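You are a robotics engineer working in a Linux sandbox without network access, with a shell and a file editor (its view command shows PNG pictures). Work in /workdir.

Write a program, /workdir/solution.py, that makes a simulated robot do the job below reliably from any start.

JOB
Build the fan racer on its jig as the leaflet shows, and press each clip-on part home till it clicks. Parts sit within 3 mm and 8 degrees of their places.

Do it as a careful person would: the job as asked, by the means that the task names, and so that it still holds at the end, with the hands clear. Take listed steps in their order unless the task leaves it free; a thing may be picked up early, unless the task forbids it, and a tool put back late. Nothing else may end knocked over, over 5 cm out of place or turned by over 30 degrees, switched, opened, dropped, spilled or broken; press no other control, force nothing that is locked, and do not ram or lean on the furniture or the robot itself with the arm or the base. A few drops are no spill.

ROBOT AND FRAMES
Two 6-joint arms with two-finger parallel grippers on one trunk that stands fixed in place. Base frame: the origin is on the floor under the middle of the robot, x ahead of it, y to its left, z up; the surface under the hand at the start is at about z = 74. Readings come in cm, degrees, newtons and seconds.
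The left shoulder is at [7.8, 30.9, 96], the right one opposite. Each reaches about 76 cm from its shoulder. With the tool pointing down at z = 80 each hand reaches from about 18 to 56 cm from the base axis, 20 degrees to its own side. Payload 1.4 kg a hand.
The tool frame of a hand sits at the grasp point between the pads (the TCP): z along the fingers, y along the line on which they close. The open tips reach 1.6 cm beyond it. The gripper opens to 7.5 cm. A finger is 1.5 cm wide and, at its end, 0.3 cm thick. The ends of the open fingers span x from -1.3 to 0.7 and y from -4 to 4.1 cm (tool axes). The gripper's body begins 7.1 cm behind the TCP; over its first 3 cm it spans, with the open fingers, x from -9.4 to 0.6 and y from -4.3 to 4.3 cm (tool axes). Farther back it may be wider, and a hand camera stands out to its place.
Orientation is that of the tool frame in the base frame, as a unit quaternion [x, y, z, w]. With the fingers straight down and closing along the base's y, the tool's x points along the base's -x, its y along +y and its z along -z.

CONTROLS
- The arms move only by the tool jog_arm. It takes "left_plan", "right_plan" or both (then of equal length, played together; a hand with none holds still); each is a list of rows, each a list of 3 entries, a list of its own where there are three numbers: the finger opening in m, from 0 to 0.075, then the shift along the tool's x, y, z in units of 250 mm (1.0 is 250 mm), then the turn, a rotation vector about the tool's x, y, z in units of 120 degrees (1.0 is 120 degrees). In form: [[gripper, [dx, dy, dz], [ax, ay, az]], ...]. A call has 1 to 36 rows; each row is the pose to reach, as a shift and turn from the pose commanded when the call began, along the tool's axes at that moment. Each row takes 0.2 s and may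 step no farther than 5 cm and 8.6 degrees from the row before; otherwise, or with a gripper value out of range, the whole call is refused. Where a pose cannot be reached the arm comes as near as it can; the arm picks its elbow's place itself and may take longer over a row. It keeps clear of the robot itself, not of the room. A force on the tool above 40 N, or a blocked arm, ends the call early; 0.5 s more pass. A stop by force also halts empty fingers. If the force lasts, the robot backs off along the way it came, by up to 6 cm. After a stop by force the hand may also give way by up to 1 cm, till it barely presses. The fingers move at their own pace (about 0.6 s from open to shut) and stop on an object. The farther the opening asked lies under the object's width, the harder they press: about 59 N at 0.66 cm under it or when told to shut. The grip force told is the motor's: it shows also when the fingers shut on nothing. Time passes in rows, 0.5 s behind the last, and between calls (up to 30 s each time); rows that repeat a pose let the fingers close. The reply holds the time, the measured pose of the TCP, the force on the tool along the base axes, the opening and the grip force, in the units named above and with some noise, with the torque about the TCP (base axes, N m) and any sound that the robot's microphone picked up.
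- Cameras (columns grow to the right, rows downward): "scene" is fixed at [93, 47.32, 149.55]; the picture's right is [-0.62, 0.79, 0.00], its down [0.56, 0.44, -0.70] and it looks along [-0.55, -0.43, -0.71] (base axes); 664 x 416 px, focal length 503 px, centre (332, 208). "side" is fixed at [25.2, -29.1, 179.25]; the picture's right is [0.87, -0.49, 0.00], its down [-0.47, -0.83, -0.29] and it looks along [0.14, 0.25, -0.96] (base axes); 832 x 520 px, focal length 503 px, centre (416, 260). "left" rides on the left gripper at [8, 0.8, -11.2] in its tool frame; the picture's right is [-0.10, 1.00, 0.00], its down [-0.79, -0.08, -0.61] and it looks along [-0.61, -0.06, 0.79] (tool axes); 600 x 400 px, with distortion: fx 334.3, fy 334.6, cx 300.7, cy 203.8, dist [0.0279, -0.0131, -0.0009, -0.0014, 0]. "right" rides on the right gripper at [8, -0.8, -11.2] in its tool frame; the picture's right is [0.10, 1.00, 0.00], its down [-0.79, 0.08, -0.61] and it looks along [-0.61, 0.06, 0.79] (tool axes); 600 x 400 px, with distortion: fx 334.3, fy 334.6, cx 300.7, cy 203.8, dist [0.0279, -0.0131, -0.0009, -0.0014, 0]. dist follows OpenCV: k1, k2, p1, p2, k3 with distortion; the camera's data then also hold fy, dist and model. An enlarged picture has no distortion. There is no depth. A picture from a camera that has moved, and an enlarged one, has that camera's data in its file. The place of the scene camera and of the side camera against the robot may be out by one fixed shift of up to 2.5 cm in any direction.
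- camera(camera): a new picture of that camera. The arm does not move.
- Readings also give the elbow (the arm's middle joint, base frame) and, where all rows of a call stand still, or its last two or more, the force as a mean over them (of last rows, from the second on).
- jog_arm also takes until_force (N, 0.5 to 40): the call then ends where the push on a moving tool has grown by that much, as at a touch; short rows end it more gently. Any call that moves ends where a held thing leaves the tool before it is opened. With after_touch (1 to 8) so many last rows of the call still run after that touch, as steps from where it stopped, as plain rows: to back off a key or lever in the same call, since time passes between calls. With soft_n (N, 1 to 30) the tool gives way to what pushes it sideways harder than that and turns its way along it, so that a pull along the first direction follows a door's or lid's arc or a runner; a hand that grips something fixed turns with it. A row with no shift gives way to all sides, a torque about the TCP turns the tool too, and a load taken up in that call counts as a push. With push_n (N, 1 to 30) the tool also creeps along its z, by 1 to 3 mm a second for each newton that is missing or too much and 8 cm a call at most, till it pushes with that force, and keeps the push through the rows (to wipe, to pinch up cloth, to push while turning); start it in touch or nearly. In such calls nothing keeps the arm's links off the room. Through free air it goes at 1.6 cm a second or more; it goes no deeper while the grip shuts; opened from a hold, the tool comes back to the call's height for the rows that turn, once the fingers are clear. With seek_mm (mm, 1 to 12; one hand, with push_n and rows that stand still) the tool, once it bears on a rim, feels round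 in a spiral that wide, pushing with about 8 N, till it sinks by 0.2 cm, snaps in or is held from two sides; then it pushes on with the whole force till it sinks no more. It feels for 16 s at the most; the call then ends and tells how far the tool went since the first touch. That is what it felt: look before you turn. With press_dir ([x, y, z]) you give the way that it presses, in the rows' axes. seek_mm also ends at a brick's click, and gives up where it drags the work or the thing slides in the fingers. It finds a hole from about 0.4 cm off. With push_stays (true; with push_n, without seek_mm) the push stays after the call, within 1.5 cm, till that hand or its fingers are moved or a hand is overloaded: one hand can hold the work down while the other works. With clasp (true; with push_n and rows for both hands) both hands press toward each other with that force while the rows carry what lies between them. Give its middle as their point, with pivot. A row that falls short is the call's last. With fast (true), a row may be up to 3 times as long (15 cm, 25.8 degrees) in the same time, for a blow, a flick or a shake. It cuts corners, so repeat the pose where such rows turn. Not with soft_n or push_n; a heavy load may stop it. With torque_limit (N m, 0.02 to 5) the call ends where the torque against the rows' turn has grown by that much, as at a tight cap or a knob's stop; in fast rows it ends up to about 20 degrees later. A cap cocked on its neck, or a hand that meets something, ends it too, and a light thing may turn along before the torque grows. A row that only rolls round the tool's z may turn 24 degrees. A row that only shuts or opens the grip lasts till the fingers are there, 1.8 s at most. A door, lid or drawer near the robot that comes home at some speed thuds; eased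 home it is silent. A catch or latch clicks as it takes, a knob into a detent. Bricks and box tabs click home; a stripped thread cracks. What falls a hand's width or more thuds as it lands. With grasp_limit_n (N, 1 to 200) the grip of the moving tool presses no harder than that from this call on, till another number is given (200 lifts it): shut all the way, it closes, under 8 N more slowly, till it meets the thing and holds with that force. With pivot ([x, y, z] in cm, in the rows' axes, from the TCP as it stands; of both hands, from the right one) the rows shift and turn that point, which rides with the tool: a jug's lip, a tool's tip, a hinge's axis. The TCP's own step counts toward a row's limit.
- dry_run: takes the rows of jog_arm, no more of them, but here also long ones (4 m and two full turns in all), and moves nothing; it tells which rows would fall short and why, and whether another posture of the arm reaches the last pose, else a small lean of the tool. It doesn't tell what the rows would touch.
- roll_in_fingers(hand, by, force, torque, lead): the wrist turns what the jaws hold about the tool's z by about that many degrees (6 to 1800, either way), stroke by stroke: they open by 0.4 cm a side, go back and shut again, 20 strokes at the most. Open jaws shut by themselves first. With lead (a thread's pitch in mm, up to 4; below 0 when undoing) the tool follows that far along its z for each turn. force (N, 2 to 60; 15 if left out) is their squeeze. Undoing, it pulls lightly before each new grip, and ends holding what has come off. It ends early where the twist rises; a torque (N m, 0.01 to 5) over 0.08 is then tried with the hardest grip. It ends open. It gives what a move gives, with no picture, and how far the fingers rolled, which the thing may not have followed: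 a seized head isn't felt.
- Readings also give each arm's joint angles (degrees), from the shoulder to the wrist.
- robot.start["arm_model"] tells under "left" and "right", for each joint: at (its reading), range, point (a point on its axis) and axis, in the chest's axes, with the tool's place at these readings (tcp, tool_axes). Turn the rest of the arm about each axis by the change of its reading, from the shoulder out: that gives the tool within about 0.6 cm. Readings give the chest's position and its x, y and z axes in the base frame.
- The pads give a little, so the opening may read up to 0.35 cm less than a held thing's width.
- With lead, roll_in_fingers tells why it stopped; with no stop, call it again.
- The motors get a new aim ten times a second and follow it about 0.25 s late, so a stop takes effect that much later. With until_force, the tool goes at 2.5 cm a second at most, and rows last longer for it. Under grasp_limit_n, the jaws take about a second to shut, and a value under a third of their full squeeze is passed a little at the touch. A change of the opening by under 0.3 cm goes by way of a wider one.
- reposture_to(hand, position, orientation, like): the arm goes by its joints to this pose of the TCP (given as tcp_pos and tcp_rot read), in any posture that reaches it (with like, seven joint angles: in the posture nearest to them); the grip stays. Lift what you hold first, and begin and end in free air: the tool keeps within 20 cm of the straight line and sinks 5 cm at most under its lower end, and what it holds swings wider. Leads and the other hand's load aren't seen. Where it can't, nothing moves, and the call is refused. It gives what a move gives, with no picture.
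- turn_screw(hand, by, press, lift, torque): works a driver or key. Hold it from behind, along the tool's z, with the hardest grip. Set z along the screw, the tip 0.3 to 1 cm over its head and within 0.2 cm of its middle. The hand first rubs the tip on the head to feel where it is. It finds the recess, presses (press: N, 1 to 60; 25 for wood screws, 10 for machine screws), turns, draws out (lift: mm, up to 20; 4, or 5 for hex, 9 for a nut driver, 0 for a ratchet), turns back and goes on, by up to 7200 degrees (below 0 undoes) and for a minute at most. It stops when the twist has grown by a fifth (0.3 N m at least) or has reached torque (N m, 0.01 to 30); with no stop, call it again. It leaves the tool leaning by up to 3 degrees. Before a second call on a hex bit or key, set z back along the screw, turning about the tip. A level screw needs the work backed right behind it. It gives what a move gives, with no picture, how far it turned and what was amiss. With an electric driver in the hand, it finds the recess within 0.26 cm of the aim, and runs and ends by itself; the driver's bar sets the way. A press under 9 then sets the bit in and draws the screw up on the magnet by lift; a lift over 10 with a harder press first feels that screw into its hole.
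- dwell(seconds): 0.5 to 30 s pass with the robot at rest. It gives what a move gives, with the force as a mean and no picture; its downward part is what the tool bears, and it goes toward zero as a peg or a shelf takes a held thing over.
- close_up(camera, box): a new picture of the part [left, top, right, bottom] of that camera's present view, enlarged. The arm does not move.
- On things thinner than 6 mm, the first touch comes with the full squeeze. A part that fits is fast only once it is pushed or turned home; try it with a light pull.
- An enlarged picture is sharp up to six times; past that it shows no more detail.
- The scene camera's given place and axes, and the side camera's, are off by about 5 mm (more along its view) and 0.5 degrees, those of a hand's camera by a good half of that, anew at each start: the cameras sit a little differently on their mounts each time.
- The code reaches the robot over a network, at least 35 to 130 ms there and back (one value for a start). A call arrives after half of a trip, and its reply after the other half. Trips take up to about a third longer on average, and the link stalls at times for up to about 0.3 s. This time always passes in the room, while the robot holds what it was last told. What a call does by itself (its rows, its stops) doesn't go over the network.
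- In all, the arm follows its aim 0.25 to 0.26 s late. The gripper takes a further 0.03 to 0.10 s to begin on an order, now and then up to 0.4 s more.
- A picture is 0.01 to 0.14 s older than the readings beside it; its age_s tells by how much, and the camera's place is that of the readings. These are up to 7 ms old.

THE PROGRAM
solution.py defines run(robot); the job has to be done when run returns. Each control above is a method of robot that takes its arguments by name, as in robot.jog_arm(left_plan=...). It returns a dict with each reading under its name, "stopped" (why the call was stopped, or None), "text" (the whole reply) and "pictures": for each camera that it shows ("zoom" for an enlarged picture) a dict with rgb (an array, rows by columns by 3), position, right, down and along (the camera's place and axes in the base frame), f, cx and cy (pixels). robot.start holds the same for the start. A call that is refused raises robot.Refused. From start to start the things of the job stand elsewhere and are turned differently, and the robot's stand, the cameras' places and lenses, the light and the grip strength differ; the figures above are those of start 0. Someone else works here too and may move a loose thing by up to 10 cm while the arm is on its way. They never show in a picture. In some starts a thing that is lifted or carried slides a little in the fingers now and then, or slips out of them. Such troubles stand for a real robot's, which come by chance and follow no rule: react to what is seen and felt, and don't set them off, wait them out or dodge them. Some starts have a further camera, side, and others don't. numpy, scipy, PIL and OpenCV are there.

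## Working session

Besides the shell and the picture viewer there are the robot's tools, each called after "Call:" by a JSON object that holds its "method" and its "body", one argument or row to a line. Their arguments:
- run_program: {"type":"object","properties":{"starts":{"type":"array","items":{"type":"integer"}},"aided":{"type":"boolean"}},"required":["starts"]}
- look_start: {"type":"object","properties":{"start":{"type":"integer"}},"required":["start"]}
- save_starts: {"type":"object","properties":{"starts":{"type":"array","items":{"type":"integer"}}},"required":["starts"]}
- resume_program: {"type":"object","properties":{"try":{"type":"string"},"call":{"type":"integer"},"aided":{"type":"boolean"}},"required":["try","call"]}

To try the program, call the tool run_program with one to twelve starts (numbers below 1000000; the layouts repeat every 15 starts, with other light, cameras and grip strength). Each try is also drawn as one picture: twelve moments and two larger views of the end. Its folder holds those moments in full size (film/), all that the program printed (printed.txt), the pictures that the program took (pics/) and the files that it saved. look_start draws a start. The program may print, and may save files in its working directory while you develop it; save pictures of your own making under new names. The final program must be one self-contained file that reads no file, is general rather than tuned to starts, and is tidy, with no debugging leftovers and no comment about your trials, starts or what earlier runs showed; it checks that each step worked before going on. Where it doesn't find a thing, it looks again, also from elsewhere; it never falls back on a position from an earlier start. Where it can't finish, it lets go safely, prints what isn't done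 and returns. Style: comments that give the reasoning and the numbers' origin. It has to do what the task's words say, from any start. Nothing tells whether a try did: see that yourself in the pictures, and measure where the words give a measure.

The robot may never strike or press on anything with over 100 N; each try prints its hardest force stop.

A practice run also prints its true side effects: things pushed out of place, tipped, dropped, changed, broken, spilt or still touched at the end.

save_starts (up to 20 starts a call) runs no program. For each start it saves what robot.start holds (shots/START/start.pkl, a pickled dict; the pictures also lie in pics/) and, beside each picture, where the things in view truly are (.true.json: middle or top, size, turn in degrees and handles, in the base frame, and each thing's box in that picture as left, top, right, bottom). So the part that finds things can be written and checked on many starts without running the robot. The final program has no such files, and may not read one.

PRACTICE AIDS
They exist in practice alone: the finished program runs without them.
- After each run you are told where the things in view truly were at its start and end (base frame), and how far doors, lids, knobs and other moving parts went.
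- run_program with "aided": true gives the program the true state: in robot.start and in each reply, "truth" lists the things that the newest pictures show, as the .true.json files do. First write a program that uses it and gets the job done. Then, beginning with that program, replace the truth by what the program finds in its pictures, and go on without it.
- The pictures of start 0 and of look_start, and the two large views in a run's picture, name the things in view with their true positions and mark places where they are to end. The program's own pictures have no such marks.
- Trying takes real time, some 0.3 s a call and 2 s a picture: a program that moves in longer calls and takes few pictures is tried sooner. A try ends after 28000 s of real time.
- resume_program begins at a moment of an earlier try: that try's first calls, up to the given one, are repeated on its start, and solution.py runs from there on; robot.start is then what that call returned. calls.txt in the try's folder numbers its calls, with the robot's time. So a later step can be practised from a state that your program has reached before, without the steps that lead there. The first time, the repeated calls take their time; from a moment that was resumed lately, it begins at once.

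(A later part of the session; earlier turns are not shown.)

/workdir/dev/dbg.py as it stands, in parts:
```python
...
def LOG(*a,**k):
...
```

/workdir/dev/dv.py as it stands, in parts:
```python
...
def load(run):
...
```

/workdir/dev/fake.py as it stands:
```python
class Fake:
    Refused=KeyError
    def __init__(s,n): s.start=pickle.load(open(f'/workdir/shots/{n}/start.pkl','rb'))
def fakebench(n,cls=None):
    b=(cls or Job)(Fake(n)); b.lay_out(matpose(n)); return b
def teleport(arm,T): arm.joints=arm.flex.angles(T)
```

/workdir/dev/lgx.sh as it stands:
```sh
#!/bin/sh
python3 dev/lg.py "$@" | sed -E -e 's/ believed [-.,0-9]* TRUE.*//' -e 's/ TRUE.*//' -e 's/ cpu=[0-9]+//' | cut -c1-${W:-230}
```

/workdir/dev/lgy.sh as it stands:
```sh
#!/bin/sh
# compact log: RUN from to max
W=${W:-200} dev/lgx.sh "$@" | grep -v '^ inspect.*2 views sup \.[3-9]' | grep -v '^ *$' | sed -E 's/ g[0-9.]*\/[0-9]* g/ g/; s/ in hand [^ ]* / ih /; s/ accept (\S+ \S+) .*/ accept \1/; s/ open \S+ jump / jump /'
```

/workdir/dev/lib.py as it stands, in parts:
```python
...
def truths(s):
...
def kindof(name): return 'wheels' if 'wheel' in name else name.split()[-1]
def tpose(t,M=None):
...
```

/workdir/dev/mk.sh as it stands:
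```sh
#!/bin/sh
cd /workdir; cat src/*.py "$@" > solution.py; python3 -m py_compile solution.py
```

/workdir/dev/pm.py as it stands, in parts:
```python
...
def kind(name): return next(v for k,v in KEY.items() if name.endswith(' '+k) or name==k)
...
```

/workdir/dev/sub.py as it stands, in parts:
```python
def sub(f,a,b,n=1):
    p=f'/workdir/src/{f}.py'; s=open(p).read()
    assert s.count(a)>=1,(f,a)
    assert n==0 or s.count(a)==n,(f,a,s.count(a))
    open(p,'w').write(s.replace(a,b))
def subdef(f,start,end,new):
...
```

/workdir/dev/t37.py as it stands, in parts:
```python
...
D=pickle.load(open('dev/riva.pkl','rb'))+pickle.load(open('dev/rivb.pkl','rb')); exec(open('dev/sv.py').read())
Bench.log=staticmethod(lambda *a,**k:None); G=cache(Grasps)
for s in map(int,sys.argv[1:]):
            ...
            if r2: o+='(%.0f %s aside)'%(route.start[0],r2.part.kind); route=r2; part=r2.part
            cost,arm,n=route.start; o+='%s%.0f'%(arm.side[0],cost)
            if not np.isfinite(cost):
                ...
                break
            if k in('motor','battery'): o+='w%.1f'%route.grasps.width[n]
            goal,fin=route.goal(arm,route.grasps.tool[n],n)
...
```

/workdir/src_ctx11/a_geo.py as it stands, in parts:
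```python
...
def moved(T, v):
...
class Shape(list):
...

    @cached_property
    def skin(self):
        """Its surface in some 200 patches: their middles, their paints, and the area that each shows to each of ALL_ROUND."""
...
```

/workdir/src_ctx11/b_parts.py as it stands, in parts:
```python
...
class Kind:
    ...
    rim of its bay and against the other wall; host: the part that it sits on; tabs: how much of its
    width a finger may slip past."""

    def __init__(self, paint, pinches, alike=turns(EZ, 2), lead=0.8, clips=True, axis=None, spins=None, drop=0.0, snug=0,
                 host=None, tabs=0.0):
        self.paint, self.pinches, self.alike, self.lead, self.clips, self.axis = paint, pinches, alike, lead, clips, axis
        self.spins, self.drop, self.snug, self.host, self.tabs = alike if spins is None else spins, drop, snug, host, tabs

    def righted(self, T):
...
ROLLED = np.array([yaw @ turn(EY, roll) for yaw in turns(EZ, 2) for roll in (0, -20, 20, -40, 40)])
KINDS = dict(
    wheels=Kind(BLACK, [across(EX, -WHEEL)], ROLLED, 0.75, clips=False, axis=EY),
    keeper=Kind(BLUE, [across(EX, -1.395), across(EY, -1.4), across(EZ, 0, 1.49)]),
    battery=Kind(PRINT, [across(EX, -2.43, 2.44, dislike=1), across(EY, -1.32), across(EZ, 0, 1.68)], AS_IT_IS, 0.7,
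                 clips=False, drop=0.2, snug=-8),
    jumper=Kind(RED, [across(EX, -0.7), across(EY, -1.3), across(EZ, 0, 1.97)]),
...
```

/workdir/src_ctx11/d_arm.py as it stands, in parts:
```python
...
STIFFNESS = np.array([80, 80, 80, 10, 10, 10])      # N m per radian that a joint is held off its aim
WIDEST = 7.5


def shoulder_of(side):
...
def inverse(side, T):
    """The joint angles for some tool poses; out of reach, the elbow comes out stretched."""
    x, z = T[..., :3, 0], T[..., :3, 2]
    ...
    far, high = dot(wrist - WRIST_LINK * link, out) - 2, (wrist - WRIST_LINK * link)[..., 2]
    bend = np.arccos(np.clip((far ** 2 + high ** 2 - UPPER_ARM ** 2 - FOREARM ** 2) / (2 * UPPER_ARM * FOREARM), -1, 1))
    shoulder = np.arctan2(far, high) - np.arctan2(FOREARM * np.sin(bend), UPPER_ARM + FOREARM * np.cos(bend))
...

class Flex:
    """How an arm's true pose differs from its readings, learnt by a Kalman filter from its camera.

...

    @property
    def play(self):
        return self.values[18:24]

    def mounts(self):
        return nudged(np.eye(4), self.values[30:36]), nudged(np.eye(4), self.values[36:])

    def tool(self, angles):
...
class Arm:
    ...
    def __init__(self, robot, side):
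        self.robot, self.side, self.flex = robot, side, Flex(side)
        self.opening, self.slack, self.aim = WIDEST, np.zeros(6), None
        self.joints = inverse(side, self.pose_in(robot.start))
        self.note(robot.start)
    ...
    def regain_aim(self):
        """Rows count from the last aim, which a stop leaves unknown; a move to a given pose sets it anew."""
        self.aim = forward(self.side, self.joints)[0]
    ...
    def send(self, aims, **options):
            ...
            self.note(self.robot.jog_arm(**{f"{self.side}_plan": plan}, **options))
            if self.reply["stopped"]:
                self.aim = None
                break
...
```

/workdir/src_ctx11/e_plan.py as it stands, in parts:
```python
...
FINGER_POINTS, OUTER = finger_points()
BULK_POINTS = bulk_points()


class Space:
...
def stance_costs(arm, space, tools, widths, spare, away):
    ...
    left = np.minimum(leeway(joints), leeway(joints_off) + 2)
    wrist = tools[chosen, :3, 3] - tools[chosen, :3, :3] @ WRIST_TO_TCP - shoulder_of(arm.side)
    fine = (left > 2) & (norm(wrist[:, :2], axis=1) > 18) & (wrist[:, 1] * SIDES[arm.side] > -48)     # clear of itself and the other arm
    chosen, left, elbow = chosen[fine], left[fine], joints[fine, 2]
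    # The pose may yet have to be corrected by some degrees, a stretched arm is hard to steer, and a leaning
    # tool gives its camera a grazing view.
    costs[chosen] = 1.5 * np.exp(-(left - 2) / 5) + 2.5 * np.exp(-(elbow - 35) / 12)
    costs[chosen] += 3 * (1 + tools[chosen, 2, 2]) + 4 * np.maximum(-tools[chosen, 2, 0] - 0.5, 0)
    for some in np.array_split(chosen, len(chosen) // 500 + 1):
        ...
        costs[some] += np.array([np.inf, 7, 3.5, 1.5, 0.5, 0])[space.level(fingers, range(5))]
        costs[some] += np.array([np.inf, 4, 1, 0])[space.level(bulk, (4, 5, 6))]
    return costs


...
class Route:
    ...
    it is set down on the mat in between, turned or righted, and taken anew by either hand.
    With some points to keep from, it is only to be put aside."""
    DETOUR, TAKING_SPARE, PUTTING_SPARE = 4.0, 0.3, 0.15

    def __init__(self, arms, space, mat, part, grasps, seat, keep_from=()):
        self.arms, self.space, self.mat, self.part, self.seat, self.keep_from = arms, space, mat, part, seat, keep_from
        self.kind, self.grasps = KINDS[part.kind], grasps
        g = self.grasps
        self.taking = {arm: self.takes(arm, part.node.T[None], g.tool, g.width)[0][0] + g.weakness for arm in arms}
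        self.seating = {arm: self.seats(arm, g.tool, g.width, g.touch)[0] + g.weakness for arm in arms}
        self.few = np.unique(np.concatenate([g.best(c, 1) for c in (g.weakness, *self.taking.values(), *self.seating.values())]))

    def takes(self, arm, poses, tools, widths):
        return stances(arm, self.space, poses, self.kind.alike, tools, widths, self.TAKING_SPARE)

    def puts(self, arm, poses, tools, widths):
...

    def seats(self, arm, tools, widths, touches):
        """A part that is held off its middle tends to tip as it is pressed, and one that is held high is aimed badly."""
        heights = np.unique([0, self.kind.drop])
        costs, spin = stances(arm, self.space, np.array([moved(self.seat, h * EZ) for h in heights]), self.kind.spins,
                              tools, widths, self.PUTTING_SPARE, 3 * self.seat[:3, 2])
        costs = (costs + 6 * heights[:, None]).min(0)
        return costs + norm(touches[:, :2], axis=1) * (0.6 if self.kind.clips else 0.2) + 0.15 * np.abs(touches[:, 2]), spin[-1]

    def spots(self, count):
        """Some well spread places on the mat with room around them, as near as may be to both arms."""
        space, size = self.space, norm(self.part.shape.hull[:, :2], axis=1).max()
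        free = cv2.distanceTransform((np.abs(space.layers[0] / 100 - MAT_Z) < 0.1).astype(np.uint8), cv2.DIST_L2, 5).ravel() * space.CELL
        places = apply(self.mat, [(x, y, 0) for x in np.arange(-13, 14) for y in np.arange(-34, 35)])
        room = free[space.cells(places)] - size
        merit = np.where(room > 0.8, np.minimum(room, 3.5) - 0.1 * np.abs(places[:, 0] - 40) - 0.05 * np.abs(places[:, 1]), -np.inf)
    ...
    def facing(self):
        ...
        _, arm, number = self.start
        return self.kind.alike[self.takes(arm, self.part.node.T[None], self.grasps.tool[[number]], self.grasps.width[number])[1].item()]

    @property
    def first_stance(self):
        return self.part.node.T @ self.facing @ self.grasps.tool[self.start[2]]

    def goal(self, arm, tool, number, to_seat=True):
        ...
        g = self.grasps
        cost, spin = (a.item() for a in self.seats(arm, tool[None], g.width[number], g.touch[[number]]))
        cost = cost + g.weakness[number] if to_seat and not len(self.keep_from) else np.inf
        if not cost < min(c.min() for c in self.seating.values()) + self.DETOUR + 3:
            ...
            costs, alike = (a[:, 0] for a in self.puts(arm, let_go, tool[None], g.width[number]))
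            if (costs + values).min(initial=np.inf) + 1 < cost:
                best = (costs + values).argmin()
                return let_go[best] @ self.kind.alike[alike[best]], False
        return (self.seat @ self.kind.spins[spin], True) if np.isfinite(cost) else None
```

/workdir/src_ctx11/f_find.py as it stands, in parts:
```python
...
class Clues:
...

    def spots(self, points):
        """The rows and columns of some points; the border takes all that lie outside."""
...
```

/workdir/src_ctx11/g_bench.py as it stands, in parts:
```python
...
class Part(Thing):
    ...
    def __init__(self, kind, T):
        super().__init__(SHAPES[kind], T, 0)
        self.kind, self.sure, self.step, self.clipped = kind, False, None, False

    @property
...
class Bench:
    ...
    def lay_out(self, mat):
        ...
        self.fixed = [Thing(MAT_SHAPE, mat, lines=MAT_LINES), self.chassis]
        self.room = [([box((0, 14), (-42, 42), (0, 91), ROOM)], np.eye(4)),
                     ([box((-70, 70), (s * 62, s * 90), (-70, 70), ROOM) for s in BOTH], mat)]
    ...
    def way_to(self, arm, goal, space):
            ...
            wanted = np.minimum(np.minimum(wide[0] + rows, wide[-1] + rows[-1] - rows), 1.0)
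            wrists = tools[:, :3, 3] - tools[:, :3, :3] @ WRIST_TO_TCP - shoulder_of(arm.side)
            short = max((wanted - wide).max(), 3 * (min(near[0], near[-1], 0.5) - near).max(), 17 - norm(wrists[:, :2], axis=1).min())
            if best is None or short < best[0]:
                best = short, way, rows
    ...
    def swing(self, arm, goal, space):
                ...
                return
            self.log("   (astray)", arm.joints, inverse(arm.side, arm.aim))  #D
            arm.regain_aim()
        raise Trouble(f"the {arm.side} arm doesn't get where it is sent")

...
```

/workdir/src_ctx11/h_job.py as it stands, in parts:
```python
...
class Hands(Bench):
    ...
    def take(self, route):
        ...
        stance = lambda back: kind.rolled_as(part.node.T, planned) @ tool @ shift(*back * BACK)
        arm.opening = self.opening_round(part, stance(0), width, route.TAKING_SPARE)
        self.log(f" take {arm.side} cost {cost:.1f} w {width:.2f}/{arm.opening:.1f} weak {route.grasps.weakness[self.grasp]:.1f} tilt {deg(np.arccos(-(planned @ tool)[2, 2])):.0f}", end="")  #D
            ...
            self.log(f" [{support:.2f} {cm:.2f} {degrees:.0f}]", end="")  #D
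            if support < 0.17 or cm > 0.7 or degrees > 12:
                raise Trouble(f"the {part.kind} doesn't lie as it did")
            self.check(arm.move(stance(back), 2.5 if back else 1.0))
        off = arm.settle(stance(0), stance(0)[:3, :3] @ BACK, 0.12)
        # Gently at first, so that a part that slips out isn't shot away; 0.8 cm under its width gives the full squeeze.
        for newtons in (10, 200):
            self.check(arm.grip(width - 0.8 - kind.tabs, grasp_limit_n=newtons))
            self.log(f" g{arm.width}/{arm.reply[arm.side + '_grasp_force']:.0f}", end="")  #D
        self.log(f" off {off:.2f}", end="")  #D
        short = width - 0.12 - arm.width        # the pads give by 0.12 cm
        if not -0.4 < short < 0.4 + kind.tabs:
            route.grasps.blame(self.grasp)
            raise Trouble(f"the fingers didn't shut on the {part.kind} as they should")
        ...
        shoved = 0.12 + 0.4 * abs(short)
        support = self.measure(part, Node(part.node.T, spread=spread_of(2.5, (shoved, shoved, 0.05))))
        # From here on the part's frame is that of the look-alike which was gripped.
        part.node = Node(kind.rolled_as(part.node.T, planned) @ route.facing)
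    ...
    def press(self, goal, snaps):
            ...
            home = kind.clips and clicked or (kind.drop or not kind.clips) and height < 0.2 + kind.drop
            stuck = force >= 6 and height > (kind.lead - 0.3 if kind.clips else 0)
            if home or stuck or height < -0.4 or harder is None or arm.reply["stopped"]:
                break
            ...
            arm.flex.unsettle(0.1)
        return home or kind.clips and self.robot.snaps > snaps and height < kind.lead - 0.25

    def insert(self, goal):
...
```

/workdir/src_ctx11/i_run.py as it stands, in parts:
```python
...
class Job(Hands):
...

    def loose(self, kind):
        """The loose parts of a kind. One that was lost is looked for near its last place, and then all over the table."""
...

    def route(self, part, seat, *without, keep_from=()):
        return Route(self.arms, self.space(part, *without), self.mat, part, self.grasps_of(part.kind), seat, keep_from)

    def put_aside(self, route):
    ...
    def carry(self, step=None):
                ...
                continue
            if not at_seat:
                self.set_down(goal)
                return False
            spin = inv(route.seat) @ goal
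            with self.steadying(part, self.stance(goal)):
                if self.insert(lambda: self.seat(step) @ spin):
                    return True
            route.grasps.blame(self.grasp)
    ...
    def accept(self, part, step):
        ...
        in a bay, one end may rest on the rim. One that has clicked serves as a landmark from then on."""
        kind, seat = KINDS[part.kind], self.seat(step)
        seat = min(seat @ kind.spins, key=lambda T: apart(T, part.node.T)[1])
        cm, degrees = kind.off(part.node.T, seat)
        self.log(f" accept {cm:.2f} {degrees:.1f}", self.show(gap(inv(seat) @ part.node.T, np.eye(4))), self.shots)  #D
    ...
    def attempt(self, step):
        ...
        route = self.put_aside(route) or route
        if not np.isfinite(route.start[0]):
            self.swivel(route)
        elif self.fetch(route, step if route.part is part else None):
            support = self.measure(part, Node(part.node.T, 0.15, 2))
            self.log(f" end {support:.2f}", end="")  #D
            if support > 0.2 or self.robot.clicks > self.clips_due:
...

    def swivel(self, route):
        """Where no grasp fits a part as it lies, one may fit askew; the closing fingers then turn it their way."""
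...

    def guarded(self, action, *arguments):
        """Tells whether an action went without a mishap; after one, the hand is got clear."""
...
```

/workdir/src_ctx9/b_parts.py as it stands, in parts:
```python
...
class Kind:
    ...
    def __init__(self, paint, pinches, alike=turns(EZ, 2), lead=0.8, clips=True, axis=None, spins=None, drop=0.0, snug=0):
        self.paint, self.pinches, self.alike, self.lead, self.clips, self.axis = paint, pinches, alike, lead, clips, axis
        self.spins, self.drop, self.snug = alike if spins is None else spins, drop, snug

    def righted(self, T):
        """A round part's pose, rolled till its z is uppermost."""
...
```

```bash
cd /workdir && cat > dev/e1.py <<'E'
exec(open('/workdir/dev/sub.py').read())
sub('d_arm','''    """The joint angles for some tool poses; out of reach, the elbow comes out stretched."""''',
'''    """The joint angles for some tool poses. Out of reach, the arm points that way with its elbow at 25 degrees."""''')
sub('d_arm','''/ (2 * UPPER_ARM * FOREARM), -1, 1))''','''/ (2 * UPPER_ARM * FOREARM), -1, 0.98))''')
sub('d_arm','''class Flex:
''','''def own_room(side, joints):
    """How many cm the hand has left before the robot stops it. As dry runs tell, the camera, the wrist and the
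    corners of the gripper's body must keep 5 cm from the beam that bears the arms, and 10 cm from the shoulder."""
    T = forward(side, joints)[0]
    points = np.array([-WRIST_TO_TCP, (8.3, 0, -11.5), *product((-8, -1), (-4, 4), [-9])]) @ T[:, :3, :3].swapaxes(1, 2) + T[:, None, :3, 3]
    beam = norm(np.maximum(points[..., ::2] - BEAM, 0), axis=-1) - 5
    shoulder = norm((points - shoulder_of(side))[..., :2], axis=-1) - (18, 10, 10, 10, 10, 10)      # nearer, the azimuth would whip round
    return np.minimum(beam, shoulder).min(1)


class Flex:
''')
sub('d_arm','''WIDEST = 7.5
''','''WIDEST = 7.5
BEAM = (14, 89)         # the x of its front and the z of its top
''')
sub('d_arm','''        self.opening, self.slack, self.aim = WIDEST, np.zeros(6), None
''','''        self.opening, self.slack, self.aim, self.barred = WIDEST, np.zeros(6), None, []
''')
sub('d_arm','''        """Rows count from the last aim, which a stop leaves unknown; a move to a given pose sets it anew."""''',
'''        """Rows count from the last aim, which is unknown after a stop or a row that fell short; a move to a given pose sets it anew."""''')
sub('d_arm','''            if self.reply["stopped"]:
                self.aim = None''','''            if self.reply["stopped"] or "out of reach" in self.reply["text"]:
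                if not self.reply["stopped"]: LOG(" <SHORT", self.reply["text"].split("can: ")[-1].split(")")[0], self.joints.round(), ">", end="")  #D
                self.aim = None''')
sub('e_plan','''    wrist = tools[chosen, :3, 3] - tools[chosen, :3, :3] @ WRIST_TO_TCP - shoulder_of(arm.side)
    fine = (left > 2) & (norm(wrist[:, :2], axis=1) > 18) & (wrist[:, 1] * SIDES[arm.side] > -48)     # clear of itself and the other arm
''','''    wrist = tools[chosen, :3, 3] - tools[chosen, :3, :3] @ WRIST_TO_TCP
    fine = (left > 2) & (wrist[:, 1] * SIDES[arm.side] > -18)       # farther over, it would meet the other arm
    for T in arm.barred:
        fine &= (norm(tools[chosen, :3, 3] - T[:3, 3], axis=1) > 7) | ((tools[chosen, :3, :3] * T[:3, :3]).sum((1, 2)) < 2.95)
    near = fine & (tools[chosen, 0, 3] < 42)
    fine[near] = np.minimum(own_room(arm.side, joints[near]), own_room(arm.side, joints_off[near])) > 0
''')
sub('e_plan','''        costs[some] += np.array([np.inf, 4, 1, 0])[space.level(bulk, (4, 5, 6))]
''','''        costs[some] += np.array([np.inf, 4, 1, 0])[space.level(bulk, (4, 5, 6))]
        costs[some] += 5 * (space.clearance(SIGHT_POINTS @ tools[some, :3, :3].swapaxes(1, 2) + tools[some, None, :3, 3], 0) < 0)
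''')
sub('e_plan','''BULK_POINTS = bulk_points()
''','''BULK_POINTS = bulk_points()
SIGHT_POINTS = np.linspace((1.5, 0, -1), (7, 0, -9.5), 16)       # from near the fingertips to the camera, whose view is to be free
''')
sub('g_bench','''            wrists = tools[:, :3, 3] - tools[:, :3, :3] @ WRIST_TO_TCP - shoulder_of(arm.side)
            short = max((wanted - wide).max(), 3 * (min(near[0], near[-1], 0.5) - near).max(), 17 - norm(wrists[:, :2], axis=1).min())
''','''            own = own_room(arm.side, way - arm.flex.values[:6])
            short = max((wanted - wide).max(), 3 * (min(near[0], near[-1], 0.5) - near).max(), (min(own[0], own[-1], 0) - own.min()) / 2)
''')
sub('g_bench','''            self.log("   (astray)", arm.joints, inverse(arm.side, arm.aim))  #D
            arm.regain_aim()
''','''            self.log("   (astray)", arm.joints, arm.aim is None or inverse(arm.side, arm.aim))  #D
            arm.regain_aim()
        arm.barred.append(goal)
''')
sub('g_bench','''[box((0, 14), (-42, 42), (0, 91), ROOM)]''','''[box((0, BEAM[0]), (-42, 42), (0, BEAM[1] + 2), ROOM)]''')
# take
sub('h_job','''            if support < 0.17 or cm > 0.7 or degrees > 12:
                raise Trouble(f"the {part.kind} doesn't lie as it did")
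''','''            if support < 0.17:
                route.grasps.blame(self.grasp)
            if support < 0.17 or cm > 0.7 or degrees > 12:
                raise Trouble(f"the {part.kind} doesn't lie as it did")
''')
sub('h_job','''        off = arm.settle(stance(0), stance(0)[:3, :3] @ BACK, 0.12)
''','''        arm.settle(stance(0), stance(0)[:3, :3] @ BACK, 0.12)
        off = apart(arm.tool, stance(0))[0]
        if off > 0.5:
            route.grasps.blame(self.grasp)
            raise Trouble(f"the fingers don't get to the {part.kind}")
        arm.push(np.zeros(3), arm.tool[:3, 3], 1)       # else the joints creep on while the fingers shut
''')
# seats
sub('e_plan','''        """A part that is held off its middle tends to tip as it is pressed, and one that is held high is aimed badly."""
        heights = np.unique([0, self.kind.drop])
        costs, spin = stances(arm, self.space, np.array([moved(self.seat, h * EZ) for h in heights]), self.kind.spins,
                              tools, widths, self.PUTTING_SPARE, 3 * self.seat[:3, 2])
        costs = (costs + 6 * heights[:, None]).min(0)
        return costs + norm(touches[:, :2], axis=1) * (0.6 if self.kind.clips else 0.2) + 0.15 * np.abs(touches[:, 2]), spin[-1]
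''','''        """Where the fingers have no room to go all the way, any part can be let go 3 mm short and be pressed home afterwards.
        A part that is held off its middle tends to tip as it is pressed, and one that is held high is aimed badly."""
        short = self.kind.drop or 0.3
        costs, spins = stances(arm, self.space, np.array([self.seat, self.seat @ shift(0, 0, short)]), self.kind.spins,
                               tools, widths, self.PUTTING_SPARE, 3 * self.seat[:3, 2])
        costs[1] += 2 if self.kind.drop else 8
        leverage = norm(touches[:, :2], axis=1) * (0.6 if self.kind.clips else 0.2) + 0.15 * np.abs(touches[:, 2])
        return costs.min(0) + leverage, np.choose(costs.argmin(0), spins)
''')
sub('e_plan','''            if (costs + values).min(initial=np.inf) + 1 < cost:''','''            if (costs + values).min(initial=np.inf) + 1 + self.DETOUR * self.part.detours < cost:''')
sub('e_plan','''    @cached_property
    def facing(self):''','''    @property
    def direct(self):
        cost, arm, number = self.start
        return np.isclose(cost, self.taking[arm][number] + self.seating[arm][number])

    @cached_property
    def facing(self):''')
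sub('g_bench','''        self.kind, self.sure, self.step, self.clipped = kind, False, None, False
''','''        self.kind, self.sure, self.step, self.clipped, self.detours = kind, False, None, False, 0
''')
sub('i_run','''            if not at_seat:
                self.set_down(goal)
''','''            if not at_seat:
                if route.direct and step is not None:
                    self.log(" (not direct after all)", end="")  #D
                    route.grasps.blame(self.grasp)
                    part.detours += 1
                self.set_down(goal)
''')
sub('h_job','''        return home or kind.clips and self.robot.snaps > snaps and height < kind.lead - 0.25
''','''        return home or kind.clips and (self.robot.snaps > snaps and height < kind.lead - 0.25 or on_pegs)
''')
sub('h_job','''            stuck = force >= 6 and height > (kind.lead - 0.3 if kind.clips else 0)
''','''            on_pegs = -0.2 < height < kind.lead - 0.4 and norm(self.felt(goal)[:2]) < 0.3
            stuck = force >= 6 and height > (kind.lead - 0.3 if kind.clips else 0)
''')
E
python3 dev/e1.py && dev/mk.sh dev/dbg.py && (python3 dev/t37.py 0 1 2 3 4 5 6 7 > /tmp/p1a.txt & python3 dev/t37.py 8 9 10 11 12 13 14 > /tmp/p1b.txt; wait; cat /tmp/p1a.txt /tmp/p1b.txt)
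```

```text
0 x55 47s whee:l7 whee:l7 keep:l11 keep:r6 batt:l7w2.6 jump:l9 stra:l6 bump:l10 lamp:l9 lamp:l8 pylo:r12 moto:r14w4.4 clam:r6 prop:(inf guard aside)r12>r8 fin:r19>r5 guar:r6
1 x50 13s whee:l7 whee:l7 keep:l12 keep:r8 batt:r11w2.6>r5w2.6 jump:r5 stra:r4 bump:l6 lamp:l8 lamp:l9 pylo:r5 moto:r9w2.8 clam:r4 prop:(inf guard aside)r11>r8 fin:r3 guar:r6
2 x50 13s whee:l7 whee:l7 keep:l8 keep:l6 batt:r6w2.6 jump:r6 stra:l5 bump:l6 lamp:l7 lamp:l8 pylo:l12>r5 moto:r10w2.8 clam:r4 prop:(inf guard aside)r11>r8 fin:r7 guar:r6
3 x60 13s whee:l7 whee:r8 keep:l14 keep:l10 batt:l28w2.6>l21w2.6 jump:linf!!(take inf seat 8)[None, None, 39, None]l33>l12 stra:l10 bump:l15>l8 lamp:l11 lamp:l12 pylo:r13>r6 moto:r15w4.4 clam:r11 prop:(inf guard aside)r13>r8 fin:r8 guar:r7
4 x50 15s whee:l7 whee:l9 keep:r11 keep:r5 batt:r5w2.6 jump:r20>t13>r4 stra:r4 bump:l6 lamp:l9 lamp:l11 pylo:r4 moto:r9w2.8 clam:r3 prop:(inf guard aside)r11>r7 fin:r3 guar:r6
5 x55 13s whee:l7 whee:l7 keep:l11 keep:l12>l6 batt:l6w2.6 jump:l25 stra:r10>l5 bump:l5 lamp:l9 lamp:l31 pylo:r7 moto:r15w4.4 clam:r6 prop:(inf guard aside)r12>r8 fin:r8 guar:r6
6 x50 14s whee:l7 whee:l9 keep:l13 keep:l9 batt:r11w2.6>r5w2.6 jump:r4 stra:r5 bump:l17>t90>l8 lamp:r11 lamp:r11 pylo:r4 moto:r9w2.8 clam:r3 prop:(inf guard aside)r11>r7 fin:r3 guar:r6
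7 x55 14s whee:l7 whee:l8 keep:l11 keep:l8 batt:l6w2.6 jump:r19>t13>l8 stra:l6 bump:l6 lamp:l10 lamp:l11 pylo:r7 moto:r14w4.4 clam:r5 prop:(inf guard aside)r12>r8 fin:r4 guar:r6
8 x50 46s whee:l7 whee:l9 keep:l8 keep:l5 batt:l6w2.6 jump:r6 stra:r6 bump:l5 lamp:l7 lamp:l9 pylo:r5 moto:r9w2.8 clam:r4 prop:(inf guard aside)r11>r8 fin:r4 guar:r6
9 x50 13s whee:l7 whee:l8 keep:r13 keep:l11>r5 batt:l6w2.6 jump:r5 stra:r4 bump:l6 lamp:l8 lamp:l8 pylo:r5 moto:r9w2.8 clam:r4 prop:(inf guard aside)r11>r8 fin:r3 guar:r6
10 x55 18s whee:l7 whee:l7 keep:l10 keep:l6 batt:r15w2.6>l5w2.6 jump:r17>t13>l6 stra:l14>t90>l8 bump:l6 lamp:l8 lamp:l15 pylo:r5 moto:r15w4.4 clam:l11 prop:(inf guard aside)r12>(inf fin aside)r10>r8 fin:r5 guar:r6
11 x60 13s whee:l8 whee:r8 keep:r18 keep:l19>r6 batt:l37w2.6>r31w4.9 jump:r10 stra:r8 bump:l11 lamp:l13 lamp:r12 pylo:r7 moto:r15w4.4 clam:r8 prop:(inf guard aside)r12>r10 fin:r13>r7 guar:r6
12 x50 14s whee:l7 whee:l7 keep:l7 keep:l5 batt:l6w2.6 jump:r9 stra:l4 bump:l6 lamp:l8 lamp:l9 pylo:r11>r5 moto:r11w2.8 clam:r4 prop:(inf guard aside)r11>(inf fin aside)r9>r8 fin:r4 guar:r6
13 x50 16s whee:l7 whee:l7 keep:l10 keep:l8 batt:l6w2.6 jump:l6 stra:l5 bump:l8 lamp:l8 lamp:l11 pylo:r18>t74>l11>r4 moto:r9w2.8 clam:r3 prop:(inf guard aside)r11>r8 fin:r3 guar:r6
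14 x55 11s whee:l7 whee:l8 keep:l12 keep:l10 batt:l9w2.6 jump:l10 stra:r8 bump:l7 lamp:r13 lamp:l13 pylo:r11>r5 moto:r14w4.4 clam:r5 prop:(inf guard aside)r11>r8 fin:r4 guar:r6
```

```bash
cd /workdir; for r in runs/026_start*; do head -0 $r/log.txt; done; W=260 dev/lgy.sh 026_start33 4 6 24
```

```text
STEP 4 battery t=506
   LOST jumper [14.45  2.29  .88]
survey 13: 8 views [('jumper', [14.0, 2.0])] missing []
 take left cost 29.0 w 4.87/7.2 weak 8.7 tilt 42 [.64 .08 1] [.63 .08 1] g4.76/50 off .11 sup .64 ih -.01,-.09,-.06 86
 in (-.11,0) (-.01,.02) F0:.05,.19,.23 snug -.60,.14,-.01 HOME 90
 jump 0,-.73,-.26 <pop> end .64 accept .09 1.4
 gauge .49 .2,-.1,1.4° -.01,0,0 95
 touch keeper left .6 at [-.1  0.   1.5] z [ .1  .5 -.9] 0,-.02,.13 <snap> F3:-.01,-.17,-.12 97
STEP 5 jumper t=674
 swivel left [36, 44]
 swivel left [37]
 swivel left [37, 37]
 swivel left [37, 37]
 swivel right [37, 37]
 swivel left [28]
```

```bash
cd /workdir && cat > dev/setup.py <<'E'
exec(open('dev/lib.py').read()); exec(open('dev/fake.py').read())
W={**pickle.load(open('dev/founda.pkl','rb')),**pickle.load(open('dev/foundb.pkl','rb'))}
Bench.log=staticmethod(lambda *a,**k:None)
import os
def G(kind,_c={}):
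    f=f'/tmp/grasps_{kind}.pkl'
    if kind not in _c:
        if not os.path.exists(f): pickle.dump(Grasps(kind).__dict__,open(f,'wb'))
        g=Grasps.__new__(Grasps); g.__dict__=pickle.load(open(f,'rb')); _c[kind]=g
    return _c[kind]
def scene(s,upto=0,dx=0,dy=0):
    b=fakebench(s); b.grasps_of=G; M0=b.mat; D=shift(dx,dy,0); b.lay_out(D@M0); M=b.mat
    b.leaflet=M@W[s][0] if s in W else M@shift(21,0,-1.2); g=b.ground()
    for t in truths(s):
        k=kindof(t['name']); T=D@tpose(t,M0)
        if t['tilt'] and k not in('motor','propeller'): T=moved(T,-g.clearance(apply(T,SHAPES[k].hull),0)*EZ)
        b.parts.append(Part(k,KINDS[k].righted(T))); b.parts[-1].sure=True
    for step in range(upto):
        p=next(p for p in b.parts if p.kind==STEPS[step][0] and p.step is None); p.node,p.step=Node(b.seat(step)),step
    return b
E
cat > dev/t50.py <<'E'
exec(open('dev/setup.py').read())
for upto,dx in product((0,5),(-2,0,2)):
    b=scene(3,upto,dx); p=b.one('jumper'); T=p.node.T; c=p.centre; out=[]
    best=lambda: min(min(x.min() for x in b.route(p,b.seat(5)).taking.values()),99)
    out.append('%.0f'%best())
    for ax,dg in [(EZ,d) for d in(15,-15,30,-30)]+[(T[:3,k],d) for k in(0,1) for d in(12,-12,24,-24)]:
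        X=shift(*c)@turn(ax,dg)@shift(*-c)@T; p.node=Node(X); out.append('%.0f'%best())
    print(upto,dx,c.round(1),T[:3,0].round(2),*out,flush=True)
E
python3 dev/t50.py
```

```text
0 -2 [67.9  2.3 76.2] [-0.87  0.5   0.  ] 8 6 9 10 11 10 8 16 11 10 9 8 10
0 0 [69.9  2.3 76.2] [-0.87  0.5   0.  ] 99 9 99 99 20 99 15 99 15 20 99 15 99
0 2 [71.9  2.3 76.2] [-0.87  0.5   0.  ] 99 99 99 99 99 99 99 99 99 99 99 99 99
5 -2 [67.9  2.3 76.2] [-0.87  0.5   0.  ] 99 99 16 11 18 99 99 99 99 99 99 8 99
5 0 [69.9  2.3 76.2] [-0.87  0.5   0.  ] 99 99 99 15 99 99 99 99 99 99 99 15 99
5 2 [71.9  2.3 76.2] [-0.87  0.5   0.  ] 99 99 99 99 99 99 99 99 99 99 99 99 99
```

```bash
cd /workdir && cat > dev/t51.py <<'E'
exec(open('dev/setup.py').read())
for s in (3,11,14,5):
    b=scene(s,4); p=b.one('battery'); out=[]
    for dg in (0,6,-6,9,-9,12,-12):
        r=b.route(p,b.seat(4)@shift(0,0,1.32*abs(np.sin(rad(dg))))@turn(EX,dg)); g=r.grasps
        out.append('%d:'%dg+'/'.join('%s%.0f'%(a.side[0],min(c[g.width<3].min(),99)) for a,c in r.seating.items()))
    print(s,*out,'ends',[round(c[g.width>3].min()) for c in r.seating.values()], 'take',[min(c[g.width<3].min(),99).__round__() for c in r.taking.values()],flush=True)
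b=scene(5,9)
for p in b.parts:
    if p.kind=='lamp': print(p.centre,p.step,[[round(min(c.min(),99)) for c in x.values()] for r in [b.route(p,b.seat(9))] for x in (r.taking,r.seating)])
b=scene(5,5); p=b.one('jumper'); print(p.centre,[[round(min(c.min(),99)) for c in x.values()] for r in [b.route(p,b.seat(5))] for x in (r.taking,r.seating)])
E
python3 dev/t51.py
```

```text
3 0:l15/r99 6:l6/r15 -6:l99/r99 9:l5/r8 -9:l99/r99 12:l4/r6 -12:l99/r99 ends [17, 17] take [2, 2]
11 0:l99/r99 6:l15/r5 -6:l99/r99 9:l8/r4 -9:l99/r99 12:l7/r4 -12:l99/r99 ends [18, 17] take [2, 99]
14 0:l5/r5 6:l4/r4 -6:l7/r7 9:l4/r4 -9:l9/r12 12:l4/r4 -12:l23/r99 ends [15, 14] take [2, 2]
5 0:l3/r12 6:l3/r6 -6:l4/r99 9:l3/r5 -9:l7/r99 12:l3/r5 -12:l16/r99 ends [12, 17] take [2, 99]
[56.9  17.4  78.74] 8 [[4, 10], [4, 7]]
[59.7  14.9  76.09] None [[21, 99], [4, 7]]
[63.1   -6.3   76.183] [[15, 99], [4, 6]]
```

```bash
cd /workdir && cat > dev/e2.py <<'E'
exec(open('/workdir/dev/sub.py').read())
sub('b_parts','''    width a finger may slip past."""''','''    width a finger may slip past; leans: the ways it may be held as it goes in."""''')
sub('b_parts','''                 host=None, tabs=0.0):''','''                 host=None, tabs=0.0, leans=turns(EZ, 1)):''')
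sub('b_parts','''        self.spins, self.drop, self.snug, self.host, self.tabs = alike if spins is None else spins, drop, snug, host, tabs
''','''        self.spins, self.drop, self.snug = alike if spins is None else spins, drop, snug
        self.host, self.tabs, self.leans = host, tabs, leans
''')
sub('b_parts','''KINDS = dict(
''','''# Leant by 6 degrees the battery still fits its bay, and the arm reaches 2.5 cm farther.
LEANT = np.array([shift(0, 0.04 * s, 0.14 * abs(s)) @ turn(EX, 6 * s) for s in (0, -1, 1)])
KINDS = dict(
''')
sub('b_parts','''clips=False, drop=0.2, snug=-8),''','''clips=False, drop=0.2, snug=-8, leans=LEANT),''')
subdef('e_plan','    def seats(self','    def spots(self','''    def seats(self, arm, tools, widths, touches):
        """The cost of seating the part with each of some grasps, and its pose then. Where the fingers have no room to
        go all the way, any part can be let go 3 mm short and be pressed home afterwards. A part that is held off its
        middle tends to tip as it is pressed, and one that is held high is aimed badly."""
        kind = self.kind
        endings = list(product(enumerate(kind.leans), ((0, 0), (kind.drop, 2) if kind.drop else (0.3, 8))))
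        goals = np.array([self.seat @ lean for (_, lean), _ in endings])
        stops = goals @ [shift(0, 0, short) for _, (short, _) in endings]
        costs, spins = stances(arm, self.space, stops, kind.spins, tools, widths, self.PUTTING_SPARE, 3 * self.seat[:3, 2])
        costs += [[4 * (leant > 0) + dislike] for (leant, _), (_, dislike) in endings]
        leverage = norm(touches[:, :2], axis=1) * (0.6 if kind.clips else 0.2) + 0.15 * np.abs(touches[:, 2])
        return costs.min(0) + leverage, goals[costs.argmin(0)] @ kind.spins[np.choose(costs.argmin(0), spins)]

''')
sub('e_plan','''        cost, spin = (a.item() for a in self.seats(arm, tool[None], g.width[number], g.touch[[number]]))
''','''        cost, seat = (a[0] for a in self.seats(arm, tool[None], g.width[number], g.touch[[number]]))
''')
sub('e_plan','''        return (self.seat @ self.kind.spins[spin], True) if np.isfinite(cost) else None''','''        return (seat, True) if np.isfinite(cost) else None''')
sub('e_plan','''    With some points to keep from, it is only to be put aside."""
    DETOUR, TAKING_SPARE, PUTTING_SPARE = 4.0, 0.3, 0.15

    def __init__(self, arms, space, mat, part, grasps, seat, keep_from=()):
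        self.arms, self.space, self.mat, self.part, self.seat, self.keep_from = arms, space, mat, part, seat, keep_from
        self.kind, self.grasps = KINDS[part.kind], grasps
        g = self.grasps
        self.taking = {arm: self.takes(arm, part.node.T[None], g.tool, g.width)[0][0] + g.weakness for arm in arms}
''','''    With some points to keep from, it is only to be put aside. With askew, it is gripped as if it lay turned
    by that much, and the fingers, opened wider, are left to turn it their way."""
    DETOUR, TAKING_SPARE, PUTTING_SPARE = 4.0, 0.3, 0.15

    def __init__(self, arms, space, mat, part, grasps, seat, keep_from=(), askew=None):
        self.arms, self.space, self.mat, self.part, self.seat, self.keep_from = arms, space, mat, part, seat, keep_from
        self.kind, self.grasps, self.askew = KINDS[part.kind], grasps, askew
        self.lying, self.spare = (part.node.T, self.TAKING_SPARE) if askew is None else (part.node.T @ askew, 0.7)
        g = self.grasps
        self.taking = {arm: self.takes(arm, self.lying[None], g.tool, g.width, self.spare)[0][0] + g.weakness for arm in arms}
''')
sub('e_plan','''    def takes(self, arm, poses, tools, widths):
        return stances(arm, self.space, poses, self.kind.alike, tools, widths, self.TAKING_SPARE)
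''','''    def takes(self, arm, poses, tools, widths, spare=TAKING_SPARE):
        return stances(arm, self.space, poses, self.kind.alike, tools, widths, spare)
''')
sub('e_plan','''        return self.kind.alike[self.takes(arm, self.part.node.T[None], self.grasps.tool[[number]], self.grasps.width[number])[1].item()]
''','''        return self.kind.alike[self.takes(arm, self.lying[None], self.grasps.tool[[number]], self.grasps.width[number], self.spare)[1].item()]
''')
sub('e_plan','''        return self.part.node.T @ self.facing @ self.grasps.tool[self.start[2]]''','''        return self.lying @ self.facing @ self.grasps.tool[self.start[2]]''')
sub('h_job','''stance(0), width, route.TAKING_SPARE)''','''stance(0), width, route.spare)''')
sub('h_job','''        if not -0.4 < short < 0.4 + kind.tabs:
''','''        if not -0.1 - route.spare < short < 0.4 + kind.tabs:
''')
sub('h_job','''        support = self.measure(part, Node(part.node.T, spread=spread_of(2.5, (shoved, shoved, 0.05))))
''','''        beliefs = [Node(part.node.T, spread=spread_of(2.5, (shoved, shoved, 0.05)))]
        if route.askew is not None:
            beliefs = [Node(T, spread=spread_of(8, (0.3, 0.3, 0.12))) for T in (part.node.T, part.node.T @ route.askew)]
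        support, part.node = max(((self.measure(part, belief), part.node) for belief in beliefs), key=lambda pair: pair[0])
''')
sub('i_run','''    def route(self, part, seat, *without, keep_from=()):
        return Route(self.arms, self.space(part, *without), self.mat, part, self.grasps_of(part.kind), seat, keep_from)
''','''    def route(self, part, seat, *without, **options):
        return Route(self.arms, self.space(part, *without), self.mat, part, self.grasps_of(part.kind), seat, **options)

    def askew(self, route):
        """Where no good grasp fits a part as it lies, one may fit a little askew."""
        part, options = route.part, [(route.start[0] - 12, route)]
        for (axis, degrees), sign in product(((EX, 12), (EY, 12), (EZ, 15), (EX, 24), (EY, 24), (EZ, 30)), BOTH):
            turned = shift(*part.shape.middle) @ turn(axis, sign * degrees) @ shift(*-part.shape.middle)
            other = self.route(part, route.seat, keep_from=route.keep_from, askew=turned)
            options.append((other.start[0] + degrees / 2, other))
        cost, route = min(options, key=lambda option: option[0])
        self.log(" askew", [round(min(o[0], 99)) for o in options])  #D
        if not np.isfinite(cost):
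            raise Trouble(f"the {part.kind} can't be gripped where it lies")
        return route
''')
subdef('i_run','    def swivel(self','    def guarded(self','')
sub('i_run','''        if not np.isfinite(route.start[0]):
            self.swivel(route)
        elif self.fetch(route, step if route.part is part else None):
            support = self.measure(part, Node(part.node.T, 0.15, 2))
''','''        if route.start[0] > 38:
            route = self.askew(route)
        if self.fetch(route, step if route.part is part else None):
            support = self.measure(part, Node(self.seat_near(part, step), 0.15, 2))
''')
sub('i_run','''        kind, seat = KINDS[part.kind], self.seat(step)
        seat = min(seat @ kind.spins, key=lambda T: apart(T, part.node.T)[1])
''','''        kind, seat = KINDS[part.kind], self.seat_near(part, step)
''')
sub('i_run','''    def loose(self, kind):''','''    def seat_near(self, part, step):
        """The seat of a step, turned as near to a part as it leaves free."""
        return min(self.seat(step) @ KINDS[part.kind].spins, key=lambda T: apart(T, part.node.T)[1])

    def loose(self, kind):''')
s=open('/workdir/dev/t37.py').read()
i=s.index("            cost,arm,n=route.start"); j=s.index("            if k in('motor'")
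s=s[:i]+'''            if route.start[0]>38:
                o+='(%.0f askew)'%route.start[0]
                try: route=b.askew(route)
                except Trouble: o+='!!'; break
            cost,arm,n=route.start; o+='%s%.0f'%(arm.side[0],cost)
'''+s[j:]
s=s.replace("G=cache(Grasps)","exec(open('dev/setup.py').read())")
open('/workdir/dev/t37.py','w').write(s)
E
python3 dev/e2.py && dev/mk.sh dev/dbg.py && (python3 dev/t37.py 3 5 0 > /tmp/p1a.txt & python3 dev/t37.py 11 14 > /tmp/p1b.txt; wait; cat /tmp/p1a.txt /tmp/p1b.txt)
```

```text
3 x60 38s whee:l7 whee:r8 keep:l14 keep:l10 batt:l20w2.6>l14w2.6 jump:(inf askew)r25 stra:l10 bump:l15>l8 lamp:l11 lamp:l12 pylo:r13>r6 moto:r15w4.4 clam:r11 prop:(inf guard aside)r13>r8 fin:r8 guar:r7
5 x55 14s whee:l7 whee:l7 keep:l11 keep:l12>l6 batt:l6w2.6 jump:l25 stra:r10>l5 bump:l5 lamp:l9 lamp:l31 pylo:r7 moto:r15w4.4 clam:r6 prop:(inf guard aside)r12>r8 fin:r8 guar:r6
0 x55 13s whee:l7 whee:l7 keep:l11 keep:r6 batt:l7w2.6 jump:l9 stra:l6 bump:l10 lamp:l9 lamp:l8 pylo:r12 moto:r14w4.4 clam:r6 prop:(inf guard aside)r12>r8 fin:r19>r5 guar:r6
11 x60 38s whee:l8 whee:r8 keep:r18 keep:l19>r6 batt:l19w2.6>r13w2.6 jump:r10 stra:r8 bump:l11 lamp:l13 lamp:r12 pylo:r7 moto:r15w4.4 clam:r8 prop:(inf guard aside)r12>r10 fin:r13>r7 guar:r6
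14 x55 12s whee:l7 whee:l8 keep:l12 keep:l10 batt:l9w2.6 jump:l10 stra:r8 bump:l7 lamp:r13 lamp:l13 pylo:r11>r5 moto:r14w4.4 clam:r5 prop:(inf guard aside)r11>r8 fin:r4 guar:r6
```

```bash
cd /workdir && grep -h -A7 "STEP [23] keeper" runs/026_start{44,37,32,31,41,33}/log.txt | grep -E "STEP|take|jump|TROUBLE" | sed -E 's/ h0\.[0-9]+//g; s/\[0\.[0-9]+ [0-9.]+ [0-9]+\]//g' | cut -c1-250 | head -60
```

```text
STEP 2 keeper t=266 cpu=160
 take left cost 11.8 w 2.80/5.1 weak 2.8 tilt 6   g2.79/12 g2.72/53 off 0.03 sup 0.92 in hand -0.7,0.4,-0.1° -0.09,-0.00,-0.03 45
 <pop jog_arm t=350.4> open +0.33 jump -0.02,0.06,0.10   (unlocked 0.80/176 0.04/75 doubt 1.0) 52
STEP 2 keeper t=266 cpu=165
 take left cost 11.2 w 2.80/5.1 weak 2.8 tilt 6   g2.77/11 g2.7/51 off 0.06 sup 0.89 in hand 0.0,0.6,0.1° -0.05,-0.02,0.38 47
 open +1.16 jump 0.13,0.54,-0.04 set down at [-9. 15.  0.] tilt 0 sup 0.75 -0.5,0.1,-0.1° -0.20,-0.01,-0.03 49
 take left cost 11.1 w 2.80/3.8 weak 2.8 tilt 6   g2.77/9 g2.7/51 off 0.09 sup 0.82 in hand -0.9,0.2,0.3° -0.06,-0.02,0.15 52
 open +0.39 jump -0.01,0.07,0.21 end 0.50 accept 0.12 0.9 -0.9,0.2,-0.2° -0.03,-0.03,-0.11 56
STEP 3 keeper t=366 cpu=174
 take left cost 7.0 w 2.79/5.1 weak 2.1 tilt 30   g2.77/11 g2.7/51 off 0.05 sup 0.61 in hand 0.3,-0.3,0.2° -0.00,0.11,0.08 61
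 open +0.50 jump 0.17,0.06,0.17 end 0.80 accept 0.02 0.9 -0.9,-0.0,-0.1° 0.01,-0.02,-0.01 65
STEP 4 battery t=422 cpu=178
STEP 2 keeper t=254 cpu=159
 take left cost 7.5 w 2.79/5.1 weak 2.6 tilt 6   g2.77/6 g2.7/56 off 0.06 sup 0.74 in hand -1.0,0.3,-0.0° 0.02,-0.21,0.12 47
 open +1.21 jump 0.01,0.01,0.02 end 0.54 accept 0.02 0.8 0.8,-0.0,0.0° 0.01,0.02,0.00 51
STEP 3 keeper t=316 cpu=165
 take left cost 5.6 w 2.79/5.1 weak 1.7 tilt 25   g2.77/12 g2.74/57 off 0.07 sup 0.60 in hand 0.8,-0.1,-0.1° 0.00,-0.01,0.21 56
 open +1.21 jump -0.01,-0.92,-0.08 set down at [-2. 32. -0.] tilt 1 sup 0.56 -0.4,-0.1,0.6° -0.16,0.05,-0.01 58
 take left cost 6.2 w 2.79/5.1 weak 2.0 tilt 30   g2.77/12 g2.74/56 off 0.07 sup 0.59 in hand -0.7,0.7,0.5° -0.01,0.14,0.44 61
 open +1.21 jump -0.00,-0.84,-0.10 set down at [-2. 32.  0.] tilt 1 sup 0.82 -1.2,-0.4,0.7° -0.38,-0.08,-0.02 63
 take left cost 5.6 w 2.79/5.1 weak 1.7 tilt 24   g2.77/12 g2.74/57 off 0.05 sup 0.64 in hand 1.7,-0.5,0.2° 0.01,-0.00,0.23 66
 open +1.21 jump 0.06,-0.63,-0.08 set down at [-2. 32.  0.] tilt 2 sup 0.82 -1.6,-0.3,-0.3° -0.18,-0.03,-0.02 68
STEP 2 keeper t=308 cpu=172
 take left cost 8.6 w 2.79/5.1 weak 2.6 tilt 29   g2.05/0 g2.05/0 off 0.18 TROUBLE the fingers didn't shut on the keeper as they should 53
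 take left cost 11.7 w 2.80/5.1 weak 3.1 tilt 16   (way short by 2.6)
STEP 3 keeper t=603 cpu=199
 take left cost 7.5 w 2.79/5.1 weak 2.0 tilt 36   g2.77/9 g2.7/52 off 0.01 sup 0.46 in hand -0.4,0.7,0.1° -0.00,-0.07,-0.02 93
 open +0.50 jump -0.01,0.01,0.00 end 0.82 accept 0.03 1.1 0.9,0.1,-0.6° -0.01,0.03,-0.01 97
STEP 4 battery t=694 cpu=206
STEP 2 keeper t=336 cpu=172
 take right cost 17.8 w 2.79/5.1 weak 5.3 tilt 36   g2.76/10 g2.72/56 off 0.04 sup 0.52 in hand 0.5,0.3,0.3° -0.02,-0.05,0.19 51
 open +1.21 jump 0.06,0.07,0.05 set down at [ -8. -11.   0.] tilt 0 sup 0.79 -0.1,0.2,-0.1° -0.02,0.13,0.00 53
 take right cost 17.6 w 2.79/5.1 weak 5.3 tilt 36   g2.76/13 g2.68/57 off 0.13 sup 0.69 in hand -0.0,-0.7,1.2° -0.04,0.07,0.08 56
 open +0.77 jump 0.13,-0.08,-0.02 end 0.70 accept 0.14 0.6 -0.2,-0.2,-0.5° 0.01,0.11,0.08 62
STEP 3 keeper t=480 cpu=185
 take left cost 18.9 w 2.80/5.1 weak 2.2 tilt 48   g2.8/7 g2.72/56 off 0.08 sup 0.10 in hand 0.2,-0.4,0.2° -0.04,-0.02,0.14 67
 open +1.21 jump -0.09,0.12,0.11 set down at [-10.  17.   0.] tilt 0 sup 0.69 -0.3,-0.1,-1.1° 0.17,0.05,-0.02 69
 take right cost 6.4 w 2.79/5.1 weak 2.1 tilt 30   g2.76/12 g2.72/55 off 0.12 sup 0.69 in hand 0.8,-0.2,-0.0° -0.02,0.16,0.08 72
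 open +0.44 jump -0.01,0.00,-0.01 end 0.79 accept 0.03 0.5 -0.3,-0.1,-0.4° 0.00,0.02,0.02 77
STEP 2 keeper t=331 cpu=177
 take left cost 13.9 w 2.79/5.1 weak 5.4 tilt 29   g2.76/9 g2.68/51 off 0.12 sup 0.65 in hand 0.2,1.0,-0.5° 0.03,0.05,0.29 52
 open +1.21 jump 0.26,0.02,0.17 set down at [-10.  27.   0.] tilt 0 sup 0.73 0.0,0.2,0.4° -0.23,-0.04,-0.01 54
 take left cost 13.8 w 2.79/5.1 weak 5.4 tilt 30   g2.76/9 g2.68/50 off 0.10 sup 0.60 in hand 1.2,-0.1,0.8° -0.01,0.15,-0.03 57
 open +1.21 jump 0.02,-0.02,0.03 end 0.76 accept 0.06 0.7 -0.7,-0.2,-0.2° 0.01,0.05,0.04 63
STEP 3 keeper t=434 cpu=186
 take left cost 8.7 w 2.79/5.1 weak 1.9 tilt 42   g2.76/12 g2.7/51 off 0.11 sup 0.44 in hand 0.3,-0.1,0.6° 0.00,0.08,-0.06 68
 open +0.50 jump -0.04,-0.02,-0.05 end 0.64 accept 0.06 0.8 0.8,-0.1,0.1° -0.01,-0.05,0.03 73
STEP 4 battery t=506 cpu=191
   LOST jumper [14.45  2.29  0.88]
```

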